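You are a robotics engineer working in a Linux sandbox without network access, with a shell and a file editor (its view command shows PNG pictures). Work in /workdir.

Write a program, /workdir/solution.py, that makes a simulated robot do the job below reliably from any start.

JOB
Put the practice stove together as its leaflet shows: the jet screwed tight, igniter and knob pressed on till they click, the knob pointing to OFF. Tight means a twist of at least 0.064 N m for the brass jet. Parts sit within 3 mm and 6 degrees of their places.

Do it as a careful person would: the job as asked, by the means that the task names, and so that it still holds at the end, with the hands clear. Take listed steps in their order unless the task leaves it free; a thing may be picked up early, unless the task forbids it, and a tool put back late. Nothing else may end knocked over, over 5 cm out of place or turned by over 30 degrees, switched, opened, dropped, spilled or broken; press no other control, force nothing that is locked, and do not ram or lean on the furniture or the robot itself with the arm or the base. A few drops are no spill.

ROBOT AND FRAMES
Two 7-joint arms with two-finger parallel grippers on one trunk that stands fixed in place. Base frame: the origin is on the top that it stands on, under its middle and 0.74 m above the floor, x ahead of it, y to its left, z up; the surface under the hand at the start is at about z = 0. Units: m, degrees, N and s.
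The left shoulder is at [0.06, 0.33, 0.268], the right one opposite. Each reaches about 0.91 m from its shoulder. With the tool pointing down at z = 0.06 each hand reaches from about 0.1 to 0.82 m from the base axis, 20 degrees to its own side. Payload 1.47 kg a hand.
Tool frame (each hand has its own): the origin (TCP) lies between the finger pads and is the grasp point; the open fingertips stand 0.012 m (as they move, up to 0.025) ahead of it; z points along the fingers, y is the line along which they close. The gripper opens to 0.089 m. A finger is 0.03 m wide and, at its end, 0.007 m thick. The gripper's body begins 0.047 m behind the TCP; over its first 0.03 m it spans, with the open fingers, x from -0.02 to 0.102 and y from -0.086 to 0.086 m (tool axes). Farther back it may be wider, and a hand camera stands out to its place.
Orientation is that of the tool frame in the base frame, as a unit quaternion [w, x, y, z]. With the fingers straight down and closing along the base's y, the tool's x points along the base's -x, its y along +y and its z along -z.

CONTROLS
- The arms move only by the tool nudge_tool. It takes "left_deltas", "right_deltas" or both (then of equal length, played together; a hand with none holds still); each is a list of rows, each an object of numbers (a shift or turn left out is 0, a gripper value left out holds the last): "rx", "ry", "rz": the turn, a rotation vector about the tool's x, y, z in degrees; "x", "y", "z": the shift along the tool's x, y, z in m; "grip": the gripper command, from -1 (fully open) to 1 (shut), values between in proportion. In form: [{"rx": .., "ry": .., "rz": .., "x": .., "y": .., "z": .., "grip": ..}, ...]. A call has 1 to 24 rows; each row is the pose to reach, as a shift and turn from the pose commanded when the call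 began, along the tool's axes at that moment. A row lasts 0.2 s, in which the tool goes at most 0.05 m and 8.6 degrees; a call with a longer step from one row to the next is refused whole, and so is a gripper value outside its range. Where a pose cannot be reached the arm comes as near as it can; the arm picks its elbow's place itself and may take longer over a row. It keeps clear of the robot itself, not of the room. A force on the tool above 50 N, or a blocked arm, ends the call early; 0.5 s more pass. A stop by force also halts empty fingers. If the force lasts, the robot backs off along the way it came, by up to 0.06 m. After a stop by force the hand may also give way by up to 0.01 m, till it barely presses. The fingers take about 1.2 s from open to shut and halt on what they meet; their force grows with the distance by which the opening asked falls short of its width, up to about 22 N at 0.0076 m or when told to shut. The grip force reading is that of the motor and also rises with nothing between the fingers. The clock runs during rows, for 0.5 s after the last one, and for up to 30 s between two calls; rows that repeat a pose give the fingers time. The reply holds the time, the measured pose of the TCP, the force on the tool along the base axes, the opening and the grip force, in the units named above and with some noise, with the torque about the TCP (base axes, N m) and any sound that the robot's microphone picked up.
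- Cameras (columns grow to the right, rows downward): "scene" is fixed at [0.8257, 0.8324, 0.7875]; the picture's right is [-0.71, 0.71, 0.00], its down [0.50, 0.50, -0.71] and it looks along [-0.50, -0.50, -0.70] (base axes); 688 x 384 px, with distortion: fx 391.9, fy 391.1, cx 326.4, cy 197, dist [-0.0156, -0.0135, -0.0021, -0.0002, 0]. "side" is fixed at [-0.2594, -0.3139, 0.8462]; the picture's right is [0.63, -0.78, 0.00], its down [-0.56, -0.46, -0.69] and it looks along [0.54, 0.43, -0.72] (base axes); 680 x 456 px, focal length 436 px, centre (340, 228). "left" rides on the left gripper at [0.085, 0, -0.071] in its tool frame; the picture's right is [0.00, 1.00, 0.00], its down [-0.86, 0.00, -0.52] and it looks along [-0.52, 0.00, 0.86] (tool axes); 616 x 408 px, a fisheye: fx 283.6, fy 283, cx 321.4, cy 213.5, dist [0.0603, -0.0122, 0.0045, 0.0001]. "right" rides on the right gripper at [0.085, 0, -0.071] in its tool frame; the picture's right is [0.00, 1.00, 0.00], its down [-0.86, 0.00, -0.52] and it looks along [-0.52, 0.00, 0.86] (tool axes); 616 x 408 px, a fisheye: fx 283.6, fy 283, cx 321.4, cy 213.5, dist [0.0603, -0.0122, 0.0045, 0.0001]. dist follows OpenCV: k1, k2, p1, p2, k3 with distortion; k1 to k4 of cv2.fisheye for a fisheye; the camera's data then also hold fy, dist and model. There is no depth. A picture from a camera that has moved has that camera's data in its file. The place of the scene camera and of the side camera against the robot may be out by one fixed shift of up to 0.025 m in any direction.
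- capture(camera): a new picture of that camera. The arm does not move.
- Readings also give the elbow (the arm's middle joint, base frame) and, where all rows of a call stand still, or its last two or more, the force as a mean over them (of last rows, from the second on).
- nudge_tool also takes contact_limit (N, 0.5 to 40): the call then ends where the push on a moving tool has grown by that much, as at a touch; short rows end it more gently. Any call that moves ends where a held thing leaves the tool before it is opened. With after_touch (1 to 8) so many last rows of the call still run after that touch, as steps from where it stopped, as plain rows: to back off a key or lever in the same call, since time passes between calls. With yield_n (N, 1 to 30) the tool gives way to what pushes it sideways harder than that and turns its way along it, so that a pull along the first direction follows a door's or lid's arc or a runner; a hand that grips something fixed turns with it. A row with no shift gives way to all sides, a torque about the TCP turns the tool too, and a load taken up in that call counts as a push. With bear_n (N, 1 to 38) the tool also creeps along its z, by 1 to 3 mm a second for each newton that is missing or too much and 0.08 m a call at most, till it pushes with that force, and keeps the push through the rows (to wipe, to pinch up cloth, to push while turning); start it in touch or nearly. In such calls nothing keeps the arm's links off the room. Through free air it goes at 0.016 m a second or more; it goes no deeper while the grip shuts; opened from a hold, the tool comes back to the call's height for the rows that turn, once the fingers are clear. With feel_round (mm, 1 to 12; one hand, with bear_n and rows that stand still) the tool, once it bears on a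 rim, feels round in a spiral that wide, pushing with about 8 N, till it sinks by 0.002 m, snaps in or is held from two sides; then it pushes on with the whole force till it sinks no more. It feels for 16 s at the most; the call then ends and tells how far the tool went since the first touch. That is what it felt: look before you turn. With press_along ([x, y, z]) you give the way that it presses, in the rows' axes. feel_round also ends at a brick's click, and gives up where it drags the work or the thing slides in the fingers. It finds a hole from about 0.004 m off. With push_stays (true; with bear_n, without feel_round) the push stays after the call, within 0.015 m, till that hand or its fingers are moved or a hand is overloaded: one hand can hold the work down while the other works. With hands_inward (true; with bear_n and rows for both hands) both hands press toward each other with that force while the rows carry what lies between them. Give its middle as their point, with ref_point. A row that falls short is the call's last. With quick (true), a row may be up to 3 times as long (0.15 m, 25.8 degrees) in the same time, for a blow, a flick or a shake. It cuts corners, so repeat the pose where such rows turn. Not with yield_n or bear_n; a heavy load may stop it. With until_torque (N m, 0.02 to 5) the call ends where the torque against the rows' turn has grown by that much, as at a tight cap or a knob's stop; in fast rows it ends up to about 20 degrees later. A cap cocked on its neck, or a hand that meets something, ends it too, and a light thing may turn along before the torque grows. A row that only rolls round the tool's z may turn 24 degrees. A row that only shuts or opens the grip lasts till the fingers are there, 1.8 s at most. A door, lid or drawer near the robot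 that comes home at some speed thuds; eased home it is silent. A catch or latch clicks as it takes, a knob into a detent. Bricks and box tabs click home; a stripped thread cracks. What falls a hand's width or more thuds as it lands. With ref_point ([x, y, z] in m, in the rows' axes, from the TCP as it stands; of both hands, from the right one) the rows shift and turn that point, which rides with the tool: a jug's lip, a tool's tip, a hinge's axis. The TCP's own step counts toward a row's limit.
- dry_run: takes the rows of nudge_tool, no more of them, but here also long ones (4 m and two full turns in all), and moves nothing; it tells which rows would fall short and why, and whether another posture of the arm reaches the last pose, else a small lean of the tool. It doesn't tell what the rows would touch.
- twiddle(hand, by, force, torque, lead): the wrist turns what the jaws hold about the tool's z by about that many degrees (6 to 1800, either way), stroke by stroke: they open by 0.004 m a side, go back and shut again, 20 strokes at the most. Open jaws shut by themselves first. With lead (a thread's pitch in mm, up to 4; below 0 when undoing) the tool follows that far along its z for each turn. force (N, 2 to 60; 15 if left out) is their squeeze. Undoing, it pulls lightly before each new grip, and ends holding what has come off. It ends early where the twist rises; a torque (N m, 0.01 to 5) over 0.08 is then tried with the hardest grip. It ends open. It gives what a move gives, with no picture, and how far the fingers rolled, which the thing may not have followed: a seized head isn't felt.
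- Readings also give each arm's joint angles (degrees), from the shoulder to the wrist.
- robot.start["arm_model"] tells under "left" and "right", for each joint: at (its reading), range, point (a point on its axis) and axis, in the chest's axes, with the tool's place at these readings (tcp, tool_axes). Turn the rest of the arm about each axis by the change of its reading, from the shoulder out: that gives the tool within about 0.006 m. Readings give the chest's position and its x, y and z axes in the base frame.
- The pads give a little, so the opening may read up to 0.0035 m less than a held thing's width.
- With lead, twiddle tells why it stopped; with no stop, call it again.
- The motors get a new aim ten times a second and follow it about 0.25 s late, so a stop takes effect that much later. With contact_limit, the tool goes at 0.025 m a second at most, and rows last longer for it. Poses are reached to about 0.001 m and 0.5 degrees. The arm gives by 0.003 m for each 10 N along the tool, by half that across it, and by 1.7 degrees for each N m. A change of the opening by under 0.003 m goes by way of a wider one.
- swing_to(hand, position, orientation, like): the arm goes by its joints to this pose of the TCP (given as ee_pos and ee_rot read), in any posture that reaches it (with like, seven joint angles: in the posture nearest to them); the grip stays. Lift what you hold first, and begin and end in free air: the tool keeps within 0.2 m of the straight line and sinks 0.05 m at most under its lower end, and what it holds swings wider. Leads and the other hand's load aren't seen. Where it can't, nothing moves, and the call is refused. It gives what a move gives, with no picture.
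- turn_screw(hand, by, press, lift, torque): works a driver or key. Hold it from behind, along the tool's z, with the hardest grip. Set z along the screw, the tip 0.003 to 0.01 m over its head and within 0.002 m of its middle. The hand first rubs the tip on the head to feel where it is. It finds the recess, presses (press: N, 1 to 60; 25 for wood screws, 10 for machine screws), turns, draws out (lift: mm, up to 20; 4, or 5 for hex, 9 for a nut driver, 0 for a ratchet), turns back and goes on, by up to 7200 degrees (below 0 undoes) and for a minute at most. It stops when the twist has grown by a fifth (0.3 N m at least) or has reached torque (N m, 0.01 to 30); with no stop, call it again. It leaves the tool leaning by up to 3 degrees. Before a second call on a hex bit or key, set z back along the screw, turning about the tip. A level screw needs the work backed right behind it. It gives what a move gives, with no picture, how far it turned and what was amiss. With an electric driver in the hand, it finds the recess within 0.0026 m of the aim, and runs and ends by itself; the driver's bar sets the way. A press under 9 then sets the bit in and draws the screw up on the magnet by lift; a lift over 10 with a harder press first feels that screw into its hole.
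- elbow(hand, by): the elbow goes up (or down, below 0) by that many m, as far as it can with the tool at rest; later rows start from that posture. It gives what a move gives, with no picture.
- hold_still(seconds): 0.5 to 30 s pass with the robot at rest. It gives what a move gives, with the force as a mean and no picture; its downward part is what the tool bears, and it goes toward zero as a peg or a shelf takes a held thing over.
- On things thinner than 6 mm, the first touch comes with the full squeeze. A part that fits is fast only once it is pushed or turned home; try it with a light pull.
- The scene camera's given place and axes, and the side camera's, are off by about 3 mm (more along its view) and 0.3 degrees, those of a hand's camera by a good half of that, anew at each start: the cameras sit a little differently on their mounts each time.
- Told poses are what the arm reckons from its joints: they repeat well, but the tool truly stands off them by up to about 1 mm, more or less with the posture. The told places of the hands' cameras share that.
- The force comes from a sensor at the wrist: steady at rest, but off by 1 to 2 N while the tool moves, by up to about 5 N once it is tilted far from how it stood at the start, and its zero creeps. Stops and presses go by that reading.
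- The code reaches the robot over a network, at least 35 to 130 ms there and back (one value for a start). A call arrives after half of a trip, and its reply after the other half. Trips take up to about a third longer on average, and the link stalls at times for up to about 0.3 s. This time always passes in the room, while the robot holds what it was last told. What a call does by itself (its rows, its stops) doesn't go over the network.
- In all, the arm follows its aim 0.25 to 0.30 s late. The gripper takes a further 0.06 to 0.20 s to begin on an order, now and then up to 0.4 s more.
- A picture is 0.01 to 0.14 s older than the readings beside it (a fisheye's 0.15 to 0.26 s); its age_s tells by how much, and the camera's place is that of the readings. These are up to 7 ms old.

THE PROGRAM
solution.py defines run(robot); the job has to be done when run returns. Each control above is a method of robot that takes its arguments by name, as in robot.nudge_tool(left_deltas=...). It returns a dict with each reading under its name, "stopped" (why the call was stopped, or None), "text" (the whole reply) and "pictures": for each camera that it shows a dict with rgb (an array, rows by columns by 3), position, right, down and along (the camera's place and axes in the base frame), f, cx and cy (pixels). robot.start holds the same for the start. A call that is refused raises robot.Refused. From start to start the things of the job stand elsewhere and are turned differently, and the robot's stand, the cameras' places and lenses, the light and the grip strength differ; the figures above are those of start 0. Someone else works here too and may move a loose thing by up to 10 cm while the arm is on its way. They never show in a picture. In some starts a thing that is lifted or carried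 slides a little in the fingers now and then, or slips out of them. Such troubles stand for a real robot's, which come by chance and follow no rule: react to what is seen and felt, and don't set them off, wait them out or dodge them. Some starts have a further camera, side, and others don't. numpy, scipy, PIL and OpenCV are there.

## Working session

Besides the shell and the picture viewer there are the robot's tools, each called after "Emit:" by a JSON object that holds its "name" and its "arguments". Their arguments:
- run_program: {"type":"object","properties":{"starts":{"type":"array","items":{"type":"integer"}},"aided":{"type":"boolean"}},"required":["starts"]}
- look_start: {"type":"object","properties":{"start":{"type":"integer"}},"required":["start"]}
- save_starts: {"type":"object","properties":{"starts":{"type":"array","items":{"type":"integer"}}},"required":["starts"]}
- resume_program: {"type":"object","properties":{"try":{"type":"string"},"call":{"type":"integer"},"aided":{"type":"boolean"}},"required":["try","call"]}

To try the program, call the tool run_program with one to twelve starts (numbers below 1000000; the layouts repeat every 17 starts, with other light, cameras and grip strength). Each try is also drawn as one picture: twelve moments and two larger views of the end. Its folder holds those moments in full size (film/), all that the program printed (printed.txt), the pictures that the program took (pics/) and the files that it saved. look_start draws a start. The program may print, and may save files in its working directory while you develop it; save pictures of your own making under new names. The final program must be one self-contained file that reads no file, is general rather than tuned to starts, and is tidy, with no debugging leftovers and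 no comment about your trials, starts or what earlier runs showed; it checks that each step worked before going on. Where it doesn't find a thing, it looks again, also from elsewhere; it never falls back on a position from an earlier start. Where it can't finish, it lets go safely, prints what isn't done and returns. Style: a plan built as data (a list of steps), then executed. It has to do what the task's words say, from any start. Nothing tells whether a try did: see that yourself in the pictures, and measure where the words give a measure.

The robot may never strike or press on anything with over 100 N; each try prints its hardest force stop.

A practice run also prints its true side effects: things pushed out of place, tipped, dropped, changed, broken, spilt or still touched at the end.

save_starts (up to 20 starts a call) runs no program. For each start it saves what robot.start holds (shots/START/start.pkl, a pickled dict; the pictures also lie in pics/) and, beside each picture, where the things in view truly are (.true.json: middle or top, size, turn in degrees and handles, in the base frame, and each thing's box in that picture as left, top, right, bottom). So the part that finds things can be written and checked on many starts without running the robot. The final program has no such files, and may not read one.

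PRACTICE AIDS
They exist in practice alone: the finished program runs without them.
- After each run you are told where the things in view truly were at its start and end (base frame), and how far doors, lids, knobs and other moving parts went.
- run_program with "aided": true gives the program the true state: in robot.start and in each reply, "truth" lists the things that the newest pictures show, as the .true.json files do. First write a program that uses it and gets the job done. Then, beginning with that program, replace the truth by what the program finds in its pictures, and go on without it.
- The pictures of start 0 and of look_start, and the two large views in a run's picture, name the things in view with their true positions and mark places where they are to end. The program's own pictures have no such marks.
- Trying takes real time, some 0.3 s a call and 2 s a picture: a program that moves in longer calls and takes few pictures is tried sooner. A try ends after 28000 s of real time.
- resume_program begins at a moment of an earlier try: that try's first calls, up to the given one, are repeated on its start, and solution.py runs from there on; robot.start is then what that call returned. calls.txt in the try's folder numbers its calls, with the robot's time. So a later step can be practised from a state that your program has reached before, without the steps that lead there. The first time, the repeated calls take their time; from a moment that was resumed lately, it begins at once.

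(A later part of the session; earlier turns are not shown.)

Emit:
{"name": "run_program", "arguments": {"starts": [100,101,102,103,104,105,106,107]}}

```text
start 100: the program ran to its end; ended at 969 s after 601 calls; force stops 0; side effects: none; picture: runs/038_start100/film.png
truly, at the start (base frame, m): drip ring middle [0.447, 0.526, 0.007], turned -74.0 degrees; burner cup middle [0.293, 0.313, 0.018], turned 3.0 degrees; brass flame ring middle [0.172, 0.493, 0.009], turned -98.0 degrees; flame ring cover middle [0.297, -0.175, 0.006], turned -90.0 degrees; brass crown middle [0.089, -0.195, 0.011], turned 30.0 degrees; crown cap middle [0.329, -0.302, 0.007], turned -78.0 degrees; pan prong middle [0.521, -0.176, 0.044], turned 170.0 degrees; pan prong middle [0.512, -0.225, 0.044], turned 170.0 degrees; pan prong middle [0.503, -0.274, 0.044], turned 170.0 degrees; pan prong middle [0.494, -0.323, 0.044], turned 170.0 degrees; brass jet middle [0.484, 0.256, 0.008], turned 74.0 degrees; spark igniter middle [0.161, -0.007, 0.017], turned 18.0 degrees; stove knob middle [0.18, -0.15, 0.014], turned 6.0 degrees; practice stove middle [0.32, 0.074, 0.047], turned -90.0 degrees; stove leaflet middle [0.629, 0.1, 0.133], turned -90.0 degrees; prong holder middle [0.502, -0.249, 0.018], turned -100.0 degrees
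truly, at the end (base frame, m): drip ring middle [0.32, 0.131, 0.077], turned -108.0 degrees; burner cup middle [0.327, 0.13, 0.088], turned -92.0 degrees; brass flame ring middle [0.32, 0.129, 0.097], turned 153.0 degrees; flame ring cover middle [0.32, 0.13, 0.106], turned -30.0 degrees; brass crown middle [0.32, 0.13, 0.11], turned -26.0 degrees; crown cap middle [0.321, 0.13, 0.122], turned -48.0 degrees; pan prong middle [0.377, 0.186, 0.106], turned 45.0 degrees; pan prong middle [0.377, 0.074, 0.106], turned -45.0 degrees; pan prong middle [0.263, 0.187, 0.107], turned 135.0 degrees; pan prong middle [0.263, 0.073, 0.107], turned -135.0 degrees; brass jet middle [0.32, 0.13, 0.078], turned 60.0 degrees; spark igniter middle [0.373, 0.13, 0.087], turned -39.0 degrees; stove knob middle [0.32, -0.02, 0.086], turned -90.0 degrees; prong holder middle [0.501, -0.248, 0.018], turned -101.0 degrees
flame ring: it slipped out of the fingers
The stove is put together.

start 101: the program ran to its end; ended at 1274 s after 790 calls; force stops 0; side effects: none; picture: runs/038_start101/film.png
truly, at the start (base frame, m): drip ring middle [0.463, 0.41, 0.007], turned 79.0 degrees; burner cup middle [0.241, 0.251, 0.018], turned 18.0 degrees; brass flame ring middle [0.207, 0.438, 0.009], turned 59.0 degrees; flame ring cover middle [0.309, -0.41, 0.006], turned 88.0 degrees; brass crown middle [0.225, -0.272, 0.011], turned -163.0 degrees; crown cap middle [0.079, -0.14, 0.007], turned -147.0 degrees; pan prong middle [0.515, -0.258, 0.044], turned 171.0 degrees; pan prong middle [0.507, -0.308, 0.044], turned 171.0 degrees; pan prong middle [0.5, -0.357, 0.044], turned 171.0 degrees; pan prong middle [0.492, -0.406, 0.044], turned 171.0 degrees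; brass jet middle [0.166, -0.103, 0.008], turned 15.0 degrees; spark igniter middle [0.105, 0.014, 0.017], turned -71.0 degrees; stove knob middle [0.302, -0.287, 0.014], turned -171.0 degrees; stove leaflet middle [0.625, 0.002, 0.133], turned -88.0 degrees; practice stove middle [0.32, -0.026, 0.047], turned -90.0 degrees; prong holder middle [0.497, -0.331, 0.018], turned -99.0 degrees
truly, at the end (base frame, m): drip ring middle [0.32, 0.031, 0.077], turned 19.0 degrees; burner cup middle [0.328, 0.03, 0.088], turned -90.0 degrees; brass flame ring middle [0.32, 0.03, 0.097], turned -61.0 degrees; flame ring cover middle [0.32, 0.031, 0.106], turned 149.0 degrees; brass crown middle [0.32, 0.03, 0.11], turned 109.0 degrees; crown cap middle [0.32, 0.03, 0.122], turned -118.0 degrees; pan prong middle [0.376, 0.087, 0.106], turned 45.0 degrees; pan prong middle [0.263, 0.087, 0.107], turned 135.0 degrees; pan prong middle [0.377, -0.027, 0.106], turned -45.0 degrees; pan prong middle [0.264, -0.027, 0.106], turned -135.0 degrees; brass jet middle [0.32, 0.03, 0.078], turned 60.0 degrees; spark igniter middle [0.373, 0.03, 0.087], turned -36.0 degrees; stove knob middle [0.32, -0.12, 0.086], turned -90.0 degrees; prong holder middle [0.502, -0.335, 0.018], turned -95.0 degrees
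crown: it slipped out of the fingers
crown: the fingers did not get down to it
crown: the fingers did not get down to it
crown: the fingers did not get down to it
crown: the fingers did not get down to it
crown: the fingers did not get down to it
crown: the fingers did not get down to it
crown: neither hand can get at it as it seems to lie
The stove is put together.

start 102: the program ran to its end; ended at 1078 s after 696 calls; force stops 0; side effects: none; picture: runs/038_start102/film.png
truly, at the start (base frame, m): drip ring middle [0.55, 0.65, 0.007], turned -21.0 degrees; burner cup middle [0.24, 0.412, 0.018], turned -177.0 degrees; brass flame ring middle [0.29, 0.647, 0.009], turned 143.0 degrees; flame ring cover middle [0.119, -0.126, 0.006], turned -128.0 degrees; brass crown middle [0.229, -0.073, 0.011], turned -16.0 degrees; crown cap middle [0.268, -0.251, 0.007], turned 71.0 degrees; pan prong middle [0.384, -0.058, 0.044], turned -178.0 degrees; pan prong middle [0.385, -0.108, 0.044], turned -178.0 degrees; pan prong middle [0.387, -0.158, 0.044], turned -178.0 degrees; pan prong middle [0.389, -0.208, 0.044], turned -178.0 degrees; brass jet middle [0.165, 0.201, 0.008], turned -98.0 degrees; spark igniter middle [0.22, 0.5, 0.017], turned 177.0 degrees; stove knob middle [0.115, 0.215, 0.014], turned 119.0 degrees; prong holder middle [0.38, -0.133, 0.018], turned -88.0 degrees; stove leaflet middle [0.577, 0.271, 0.133], turned -89.0 degrees; practice stove middle [0.32, 0.175, 0.047], turned -90.0 degrees
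truly, at the end (base frame, m): drip ring middle [0.32, 0.23, 0.077], turned 9.0 degrees; burner cup middle [0.327, 0.229, 0.088], turned -89.0 degrees; brass flame ring middle [0.321, 0.23, 0.097], turned 23.0 degrees; flame ring cover middle [0.32, 0.23, 0.106], turned -127.0 degrees; brass crown middle [0.32, 0.23, 0.11], turned -16.0 degrees; crown cap middle [0.319, 0.23, 0.122], turned 101.0 degrees; pan prong middle [0.377, 0.287, 0.106], turned 45.0 degrees; pan prong middle [0.263, 0.287, 0.107], turned 135.0 degrees; pan prong middle [0.377, 0.173, 0.106], turned -45.0 degrees; pan prong middle [0.263, 0.173, 0.107], turned -135.0 degrees; brass jet middle [0.32, 0.23, 0.078], turned -179.0 degrees; spark igniter middle [0.373, 0.23, 0.087], turned 89.0 degrees; stove knob middle [0.32, 0.08, 0.086], turned -90.0 degrees; practice stove middle [0.32, 0.174, 0.047], turned -90.0 degrees; stove leaflet middle [0.577, 0.271, 0.133], turned -89.0 degrees
The stove is put together.

start 103: the program ran to its end; ended at 1349 s after 839 calls; force stops 0; side effects: none; picture: runs/038_start103/film.png
truly, at the start (base frame, m): drip ring middle [0.431, 0.489, 0.007], turned -44.0 degrees; burner cup middle [0.207, 0.36, 0.018], turned 1.0 degrees; brass flame ring middle [0.124, 0.52, 0.009], turned -132.0 degrees; flame ring cover middle [0.167, -0.245, 0.006], turned -89.0 degrees; brass crown middle [0.023, -0.204, 0.011], turned 80.0 degrees; crown cap middle [0.135, -0.405, 0.007], turned 91.0 degrees; pan prong middle [0.42, -0.199, 0.044], turned 173.0 degrees; pan prong middle [0.414, -0.249, 0.044], turned 173.0 degrees; pan prong middle [0.408, -0.298, 0.044], turned 173.0 degrees; pan prong middle [0.403, -0.348, 0.044],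 turned 173.0 degrees; brass jet middle [-0.004, 0.238, 0.008], turned 53.0 degrees; spark igniter middle [0.35, 0.268, 0.017], turned 172.0 degrees; stove knob middle [0.286, -0.205, 0.014], turned -49.0 degrees; stove leaflet middle [0.504, 0.094, 0.133], turned -92.0 degrees; practice stove middle [0.22, 0.074, 0.047], turned -90.0 degrees; prong holder middle [0.405, -0.273, 0.018], turned -97.0 degrees
truly, at the end (base frame, m): drip ring middle [0.22, 0.13, 0.077], turned -107.0 degrees; burner cup middle [0.226, 0.129, 0.088], turned -90.0 degrees; brass flame ring middle [0.22, 0.13, 0.097], turned 52.0 degrees; flame ring cover middle [0.22, 0.13, 0.106], turned 180.0 degrees; brass crown middle [0.219, 0.13, 0.11], turned -14.0 degrees; crown cap middle [0.22, 0.13, 0.122], turned -121.0 degrees; pan prong middle [0.163, 0.187, 0.106], turned 135.0 degrees; pan prong middle [0.276, 0.187, 0.106], turned 45.0 degrees; pan prong middle [0.163, 0.073, 0.106], turned -135.0 degrees; pan prong middle [0.277, 0.073, 0.107], turned -45.0 degrees; brass jet middle [0.22, 0.13, 0.078], turned -179.0 degrees; spark igniter middle [0.273, 0.13, 0.087], turned -158.0 degrees; stove knob middle [0.22, -0.02, 0.086], turned -90.0 degrees; prong holder middle [0.404, -0.273, 0.018], turned -97.0 degrees
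jet: it is not where it was
burner cup: it slipped out of the fingers
flame ring: it slipped out of the fingers
The stove is put together.

start 104: the program ran to its end; ended at 1100 s after 684 calls; force stops 0; side effects: none; picture: runs/038_start104/film.png
truly, at the start (base frame, m): drip ring middle [0.56, 0.471, 0.007], turned 176.0 degrees; burner cup middle [0.276, 0.32, 0.018], turned 13.0 degrees; brass flame ring middle [0.332, 0.475, 0.009], turned -159.0 degrees; flame ring cover middle [0.323, -0.224, 0.006], turned -121.0 degrees; brass crown middle [0.333, -0.368, 0.011], turned 158.0 degrees; crown cap middle [0.379, -0.467, 0.007], turned 112.0 degrees; pan prong middle [0.478, -0.16, 0.044], turned 177.0 degrees; pan prong middle [0.475, -0.21, 0.044], turned 177.0 degrees; pan prong middle [0.472, -0.26, 0.044], turned 177.0 degrees; pan prong middle [0.469, -0.31, 0.044], turned 177.0 degrees; brass jet middle [0.13, 0.237, 0.008], turned -179.0 degrees; spark igniter middle [0.138, 0.399, 0.017], turned 167.0 degrees; stove knob middle [0.09, -0.231, 0.014], turned 113.0 degrees; practice stove middle [0.32, 0.074, 0.047], turned -90.0 degrees; stove leaflet middle [0.577, 0.1, 0.133], turned -89.0 degrees; prong holder middle [0.468, -0.234, 0.018], turned -93.0 degrees
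truly, at the end (base frame, m): drip ring middle [0.32, 0.129, 0.077], turned 118.0 degrees; burner cup middle [0.327, 0.13, 0.088], turned -90.0 degrees; brass flame ring middle [0.321, 0.131, 0.097], turned -159.0 degrees; flame ring cover middle [0.32, 0.131, 0.106], turned -60.0 degrees; brass crown middle [0.32, 0.13, 0.11], turned -141.0 degrees; crown cap middle [0.32, 0.13, 0.122], turned 142.0 degrees; pan prong middle [0.377, 0.187, 0.106], turned 45.0 degrees; pan prong middle [0.263, 0.187, 0.107], turned 135.0 degrees; pan prong middle [0.378, 0.073, 0.107], turned -45.0 degrees; pan prong middle [0.263, 0.073, 0.106], turned -135.0 degrees; stove knob middle [0.32, -0.02, 0.086], turned -90.0 degrees; prong holder middle [0.466, -0.233, 0.018], turned -94.0 degrees
knob: it is not where it was
The stove is put together.

start 105: the program ran to its end; ended at 1023 s after 652 calls; force stops 0; side effects: none; picture: runs/038_start105/film.png
truly, at the start (base frame, m): drip ring middle [0.479, 0.491, 0.007], turned 105.0 degrees; burner cup middle [0.288, 0.356, 0.018], turned -28.0 degrees; brass flame ring middle [0.161, 0.531, 0.009], turned 155.0 degrees; flame ring cover middle [0.316, -0.237, 0.006], turned -1.0 degrees; brass crown middle [0.48, -0.078, 0.011], turned -76.0 degrees; crown cap middle [0.429, -0.431, 0.007], turned -51.0 degrees; pan prong middle [0.476, -0.17, 0.044], turned 180.0 degrees; pan prong middle [0.476, -0.22, 0.044], turned 180.0 degrees; pan prong middle [0.476, -0.27, 0.044], turned 180.0 degrees; pan prong middle [0.476, -0.32, 0.044], turned 180.0 degrees; brass jet middle [0.481, 0.124, 0.008], turned 38.0 degrees; spark igniter middle [0.443, 0.341, 0.017], turned 157.0 degrees; stove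 knob middle [0.193, -0.307, 0.014], turned -161.0 degrees; prong holder middle [0.47, -0.245, 0.018], turned -90.0 degrees; practice stove middle [0.32, 0.074, 0.047], turned -90.0 degrees; stove leaflet middle [0.629, 0.1, 0.133], turned -90.0 degrees
truly, at the end (base frame, m): drip ring middle [0.32, 0.13, 0.077], turned 104.0 degrees; burner cup middle [0.328, 0.13, 0.088], turned -90.0 degrees; brass flame ring middle [0.321, 0.13, 0.097], turned -174.0 degrees; flame ring cover middle [0.32, 0.129, 0.106], turned 61.0 degrees; brass crown middle [0.32, 0.13, 0.11], turned -46.0 degrees; crown cap middle [0.32, 0.13, 0.122], turned 39.0 degrees; pan prong middle [0.377, 0.187, 0.106], turned 45.0 degrees; pan prong middle [0.263, 0.186, 0.106], turned 135.0 degrees; pan prong middle [0.377, 0.073, 0.106], turned -45.0 degrees; pan prong middle [0.264, 0.073, 0.106], turned -135.0 degrees; brass jet middle [0.32, 0.13, 0.078], turned 59.0 degrees; spark igniter middle [0.373, 0.13, 0.087], turned 96.0 degrees; stove knob middle [0.32, -0.02, 0.086], turned -90.0 degrees; prong holder middle [0.468, -0.246, 0.018], turned -90.0 degrees
igniter: it is not where it was
The stove is put together.

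start 106: the program ran to its end; ended at 1127 s after 718 calls; force stops 0; side effects: none; picture: runs/038_start106/film.png
truly, at the start (base frame, m): drip ring middle [0.488, 0.512, 0.007], turned 97.0 degrees; burner cup middle [0.306, 0.386, 0.018], turned -156.0 degrees; brass flame ring middle [0.169, 0.551, 0.009], turned 101.0 degrees; flame ring cover middle [0.297, -0.168, 0.006], turned 93.0 degrees; brass crown middle [0.227, -0.372, 0.011], turned 102.0 degrees; crown cap middle [0.147, 0.163, 0.007], turned -163.0 degrees; pan prong middle [0.55, -0.162, 0.044], turned 177.0 degrees; pan prong middle [0.547, -0.212, 0.044], turned 177.0 degrees; pan prong middle [0.544, -0.262, 0.044], turned 177.0 degrees; pan prong middle [0.541, -0.312, 0.044], turned 177.0 degrees; brass jet middle [0.139, 0.414, 0.008], turned -172.0 degrees; spark igniter middle [0.164, 0.271, 0.017], turned -160.0 degrees; stove knob middle [0.057, -0.126, 0.014], turned -40.0 degrees; practice stove middle [0.32, 0.074, 0.047], turned -90.0 degrees; prong holder middle [0.539, -0.237, 0.018], turned -93.0 degrees; stove leaflet middle [0.63, 0.103, 0.133], turned -91.0 degrees
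truly, at the end (base frame, m): drip ring middle [0.32, 0.13, 0.077], turned 97.0 degrees; burner cup middle [0.327, 0.129, 0.088], turned -90.0 degrees; brass flame ring middle [0.321, 0.13, 0.097], turned 68.0 degrees; flame ring cover middle [0.321, 0.129, 0.106], turned 65.0 degrees; brass crown middle [0.319, 0.13, 0.11], turned 162.0 degrees; crown cap middle [0.32, 0.13, 0.122], turned -163.0 degrees; pan prong middle [0.377, 0.187, 0.106], turned 45.0 degrees; pan prong middle [0.263, 0.186, 0.106], turned 135.0 degrees; pan prong middle [0.376, 0.073, 0.106], turned -45.0 degrees; pan prong middle [0.264, 0.073, 0.106], turned -135.0 degrees; brass jet middle [0.32, 0.13, 0.078], turned 121.0 degrees; spark igniter middle [0.373, 0.13, 0.087], turned -159.0 degrees; stove knob middle [0.32, -0.02, 0.086], turned -90.0 degrees
drip ring: the drip ring does not sit right
flame ring: it is not where it was
The stove is put together.

start 107: the program ran to its end; ended at 1030 s after 640 calls; force stops 0; side effects: none; picture: runs/038_start107/film.png
truly, at the start (base frame, m): drip ring middle [0.398, 0.58, 0.007], turned -101.0 degrees; burner cup middle [0.32, 0.334, 0.018], turned 13.0 degrees; brass flame ring middle [0.143, 0.517, 0.009], turned 98.0 degrees; flame ring cover middle [0.196, -0.2, 0.006], turned -86.0 degrees; brass crown middle [0.485, -0.012, 0.011], turned 33.0 degrees; crown cap middle [0.376, -0.454, 0.007], turned -20.0 degrees; pan prong middle [0.476, -0.163, 0.044], turned -178.0 degrees; pan prong middle [0.478, -0.213, 0.044], turned -178.0 degrees; pan prong middle [0.48, -0.263, 0.044], turned -178.0 degrees; pan prong middle [0.482, -0.313, 0.044], turned -178.0 degrees; brass jet middle [0.096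, 0.143, 0.008], turned -58.0 degrees; spark igniter middle [0.216, 0.321, 0.017], turned 129.0 degrees; stove knob middle [0.124, 0.012, 0.014], turned 99.0 degrees; prong holder middle [0.473, -0.238, 0.018], turned -88.0 degrees; practice stove middle [0.32, 0.074, 0.047], turned -90.0 degrees; stove leaflet middle [0.635, 0.126, 0.133], turned -89.0 degrees
truly, at the end (base frame, m): drip ring middle [0.32, 0.13, 0.077], turned -101.0 degrees; burner cup middle [0.328, 0.13, 0.088], turned -90.0 degrees; brass flame ring middle [0.321, 0.13, 0.097], turned 127.0 degrees; flame ring cover middle [0.32, 0.131, 0.106], turned -30.0 degrees; brass crown middle [0.32, 0.13, 0.11], turned 34.0 degrees; crown cap middle [0.32, 0.131, 0.122], turned 44.0 degrees; pan prong middle [0.377, 0.187, 0.107], turned 45.0 degrees; pan prong middle [0.263, 0.186, 0.106], turned 135.0 degrees; pan prong middle [0.377, 0.073, 0.106], turned -45.0 degrees; pan prong middle [0.263, 0.073, 0.106], turned -135.0 degrees; spark igniter middle [0.373, 0.13, 0.087], turned 52.0 degrees; stove knob middle [0.32, -0.02, 0.086], turned -90.0 degrees; prong holder middle [0.47, -0.238, 0.018], turned -88.0 degrees
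The stove is put together.
```

View /workdir/runs/038_start104/film.png

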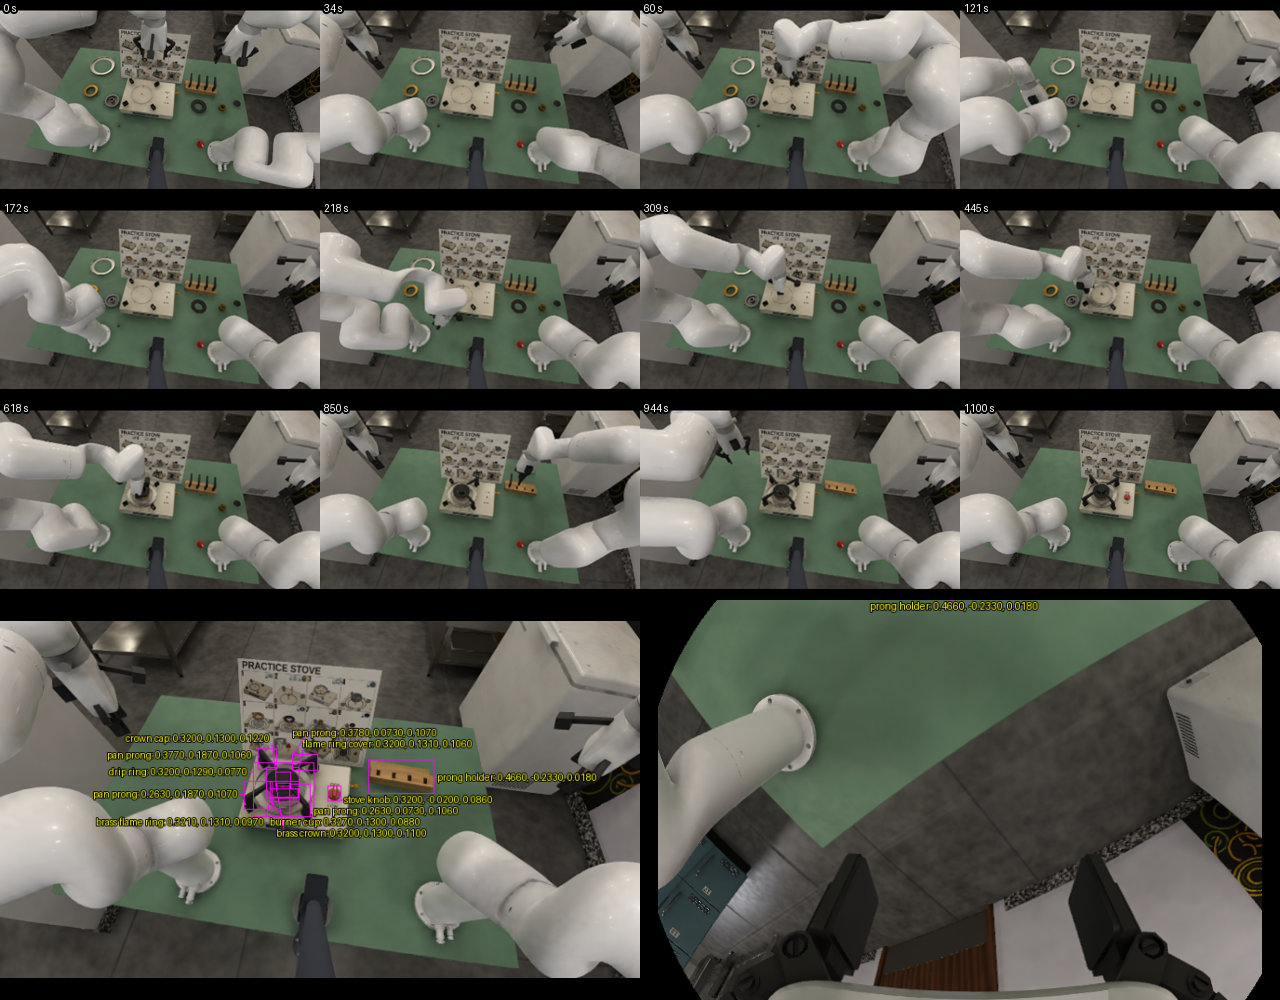

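```bash
cd /workdir/runs/038_start101; ls; cat printed.txt; head -c 600 calls.txt; ls pics | wc -l
```

```text
calls.txt
film
film.png
pics
printed.txt
solution.py
crown: it slipped out of the fingers
crown: the fingers did not get down to it
crown: the fingers did not get down to it
crown: the fingers did not get down to it
crown: the fingers did not get down to it
crown: the fingers did not get down to it
crown: the fingers did not get down to it
crown: neither hand can get at it as it seems to lie
The stove is put together.
1 1.2 s nudge_tool
2 2.7 s swing_to
3 4.1 s swing_to
4 5.6 s swing_to
5 8.0 s swing_to
6 9.4 s swing_to
7 10.5 s hold_still
8 10.5 s capture
9 12.8 s swing_to
10 13.8 s hold_still
11 13.9 s capture
12 15.6 s swing_to
13 16.7 s hold_still
14 16.7 s capture
15 19.0 s swing_to
16 20.3 s swing_to
17 21.4 s hold_still
18 21.4 s capture
19 23.6 s swing_to
20 25.2 s swing_to
21 26.7 s swing_to
22 27.8 s hold_still
23 27.8 s capture
24 29.5 s swing_to
25 30.6 s hold_still
26 30.6 s capture
27 32.1 s swing_to
28 33.5 s swing_to
29 34.5 s hold_still
30 34.6 s capture
31 36.0 s swing_to
32 37.2 s swing_t260
```

```bash
cd /workdir/runs/038_start101; cat ../../dev/ps.py; ls pics | grep png | sort -n | tr '\n' ' ' | cut -c1-2500; echo; grep -n capture calls.txt | awk '{print NR":"$1"@"$2}' | sed -E 's/:[0-9]+:/:/' | tr '\n' ' '; echo; ls ../038_start104/pics | grep png | sort -n | tail -30 | tr '\n' ' '
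```

```text
import json,glob,os,sys,numpy as np,cv2
# contact sheet of a plain run's pictures: ps.py run cols n n n
run=glob.glob('/workdir/runs/'+sys.argv[1])[0]; cols=int(sys.argv[2]); ims=[]
for n in map(int,sys.argv[3:]):
    f=glob.glob(f'{run}/pics/{n:03d}_*.png')[0]; im=cv2.convertScaleAbs(cv2.imread(f),alpha=1.25)
    if cols>3: im=cv2.resize(im,(462,306),interpolation=cv2.INTER_AREA)
    cv2.putText(im,os.path.basename(f),(5,15),0,0.5,(0,255,255),1); ims.append(im)
while len(ims)%cols: ims.append(np.zeros_like(ims[0]))
cv2.imwrite('/workdir/v/a.png',np.vstack([np.hstack(ims[i:i+cols]) for i in range(0,len(ims),cols)]))
000_left.png 000_right.png 000_scene.png 000_side.png 009_left.png 013_left.png 016_left.png 021_left.png 027_right.png 031_right.png 035_right.png 040_right.png 045_right.png 049_right.png 053_right.png 056_right.png 064_left.png 068_left.png 072_left.png 075_left.png 085_right.png 093_right.png 098_right.png 110_right.png 126_left.png 129_left.png 133_left.png 140_left.png 145_left.png 151_left.png 167_left.png 173_left.png 178_left.png 185_left.png 204_left.png 208_left.png 214_left.png 220_left.png 232_left.png 235_left.png 238_left.png 246_left.png 253_left.png 264_right.png 269_right.png 274_right.png 287_right.png 290_right.png 298_left.png 302_left.png 307_left.png 313_left.png 324_left.png 327_left.png 333_right.png 338_right.png 343_right.png 351_right.png 362_right.png 365_right.png 373_left.png 378_left.png 383_left.png 395_right.png 398_right.png 402_right.png 412_left.png 422_left.png 435_right.png 445_right.png 459_right.png 469_right.png 478_right.png 481_right.png 484_right.png 491_right.png 496_right.png 509_right.png 525_right.png 528_right.png 531_right.png 537_right.png 542_right.png 547_right.png 557_right.png 560_right.png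 568_left.png 574_left.png 579_left.png 582_left.png 598_right.png 606_right.png 610_right.png 626_left.png 631_left.png 636_left.png 645_left.png 648_left.png 655_right.png 660_right.png 665_right.png 673_right.png 684_right.png 687_right.png 692_right.png 698_right.png 703_right.png 709_right.png 719_right.png 722_right.png 726_right.png 731_right.png 737_right.png 746_right.png 756_right.png 759_right.png 764_right.png 768_right.png 773_right.png 779_right.png 790_right.png 793_right.png 797_right.png 800_right.png 803_right.png 813_left.png 818_left.png 823_left.png 837_left.png 840_left.png 

1:8@10.5 2:11@13.9 3:14@16.7 4:18@21.4 5:23@27.8 6:26@30.6 7:30@34.6 8:34@38.3 9:38@47.2 10:41@50.9 11:44@56.8 12:47@59.0 13:53@70.3 14:56@75.0 15:59@80.8 16:62@83.0 17:70@117.8 18:76@129.7 19:81@134.9 20:91@145.2 21:105@165.5 22:108@169.8 23:111@175.8 24:117@188.6 25:122@194.0 26:127@198.5 27:141@223.7 28:146@231.0 29:151@236.8 30:157@242.7 31:174@342.4 32:178@349.7 33:183@354.9 34:189@361.7 35:200@394.5 36:203@399.3 37:206@402.7 38:213@410.7 39:220@418.6 40:230@438.5 41:235@443.7 42:240@449.9 43:252@466.8 44:255@470.8 45:262@481.4 46:266@487.6 47:271@492.7 48:277@500.4 49:287@514.5 50:290@518.6 51:296@528.5 52:300@534.9 53:305@540.1 54:313@548.8 55:323@562.2 56:326@568.6 57:334@584.0 58:338@592.4 59:343@598.5 60:355@616.5 61:358@620.9 62:361@626.9 63:371@653.4 64:380@669.7 65:393@696.2 66:402@713.3 67:416@734.4 68:425@748.0 69:434@762.5 70:437@766.2 71:440@772.2 72:446@787.0 73:451@792.6 74:464@809.0 75:479@831.1 76:482@834.8 77:485@839.0 78:491@850.6 79:496@856.4 80:501@861.7 81:510@873.7 82:513@880.1 83:521@900.6 84:526@913.1 85:531@918.6 86:534@920.8 87:550@942.6 88:558@952.9 89:562@958.4 90:577@984.3 91:582@990.1 92:587@995.4 93:596@1007.4 94:599@1011.5 95:605@1021.3 96:610@1027.9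 97:615@1033.1 98:623@1042.3 99:634@1057.6 100:637@1061.6 101:642@1068.7 102:647@1075.5 103:652@1080.8 104:658@1087.8 105:668@1102.1 106:671@1108.5 107:675@1115.5 108:680@1122.4 109:685@1127.7 110:694@1138.0 111:704@1153.3 112:707@1157.6 113:712@1166.0 114:716@1171.7 115:721@1176.9 116:727@1184.7 117:737@1198.7 118:740@1202.7 119:744@1207.8 120:747@1214.5 121:750@1218.2 122:760@1235.0 123:765@1240.3 124:770@1245.4 125:783@1261.6 126:786@1265.6 
520_right.png 524_right.png 529_right.png 536_right.png 547_right.png 550_right.png 554_right.png 559_right.png 565_right.png 574_right.png 584_right.png 588_right.png 598_left.png 602_left.png 607_left.png 615_left.png 626_left.png 630_left.png 638_right.png 643_right.png 648_right.png 659_left.png 672_right.png 682_right.png 687_right.png 697_right.png 703_right.png 713_right.png 731_right.png 734_right.png 
```

```bash
cd /workdir/dev; python3 ps.py 038_start101 4 378 383 395 398 402 412 422 435 445 459 469 478 481 484 491 496; cp ../v/a.png ../v/b.png; python3 ps.py 038_start104 2 584 588 626 630
```

```text
(no output)
```

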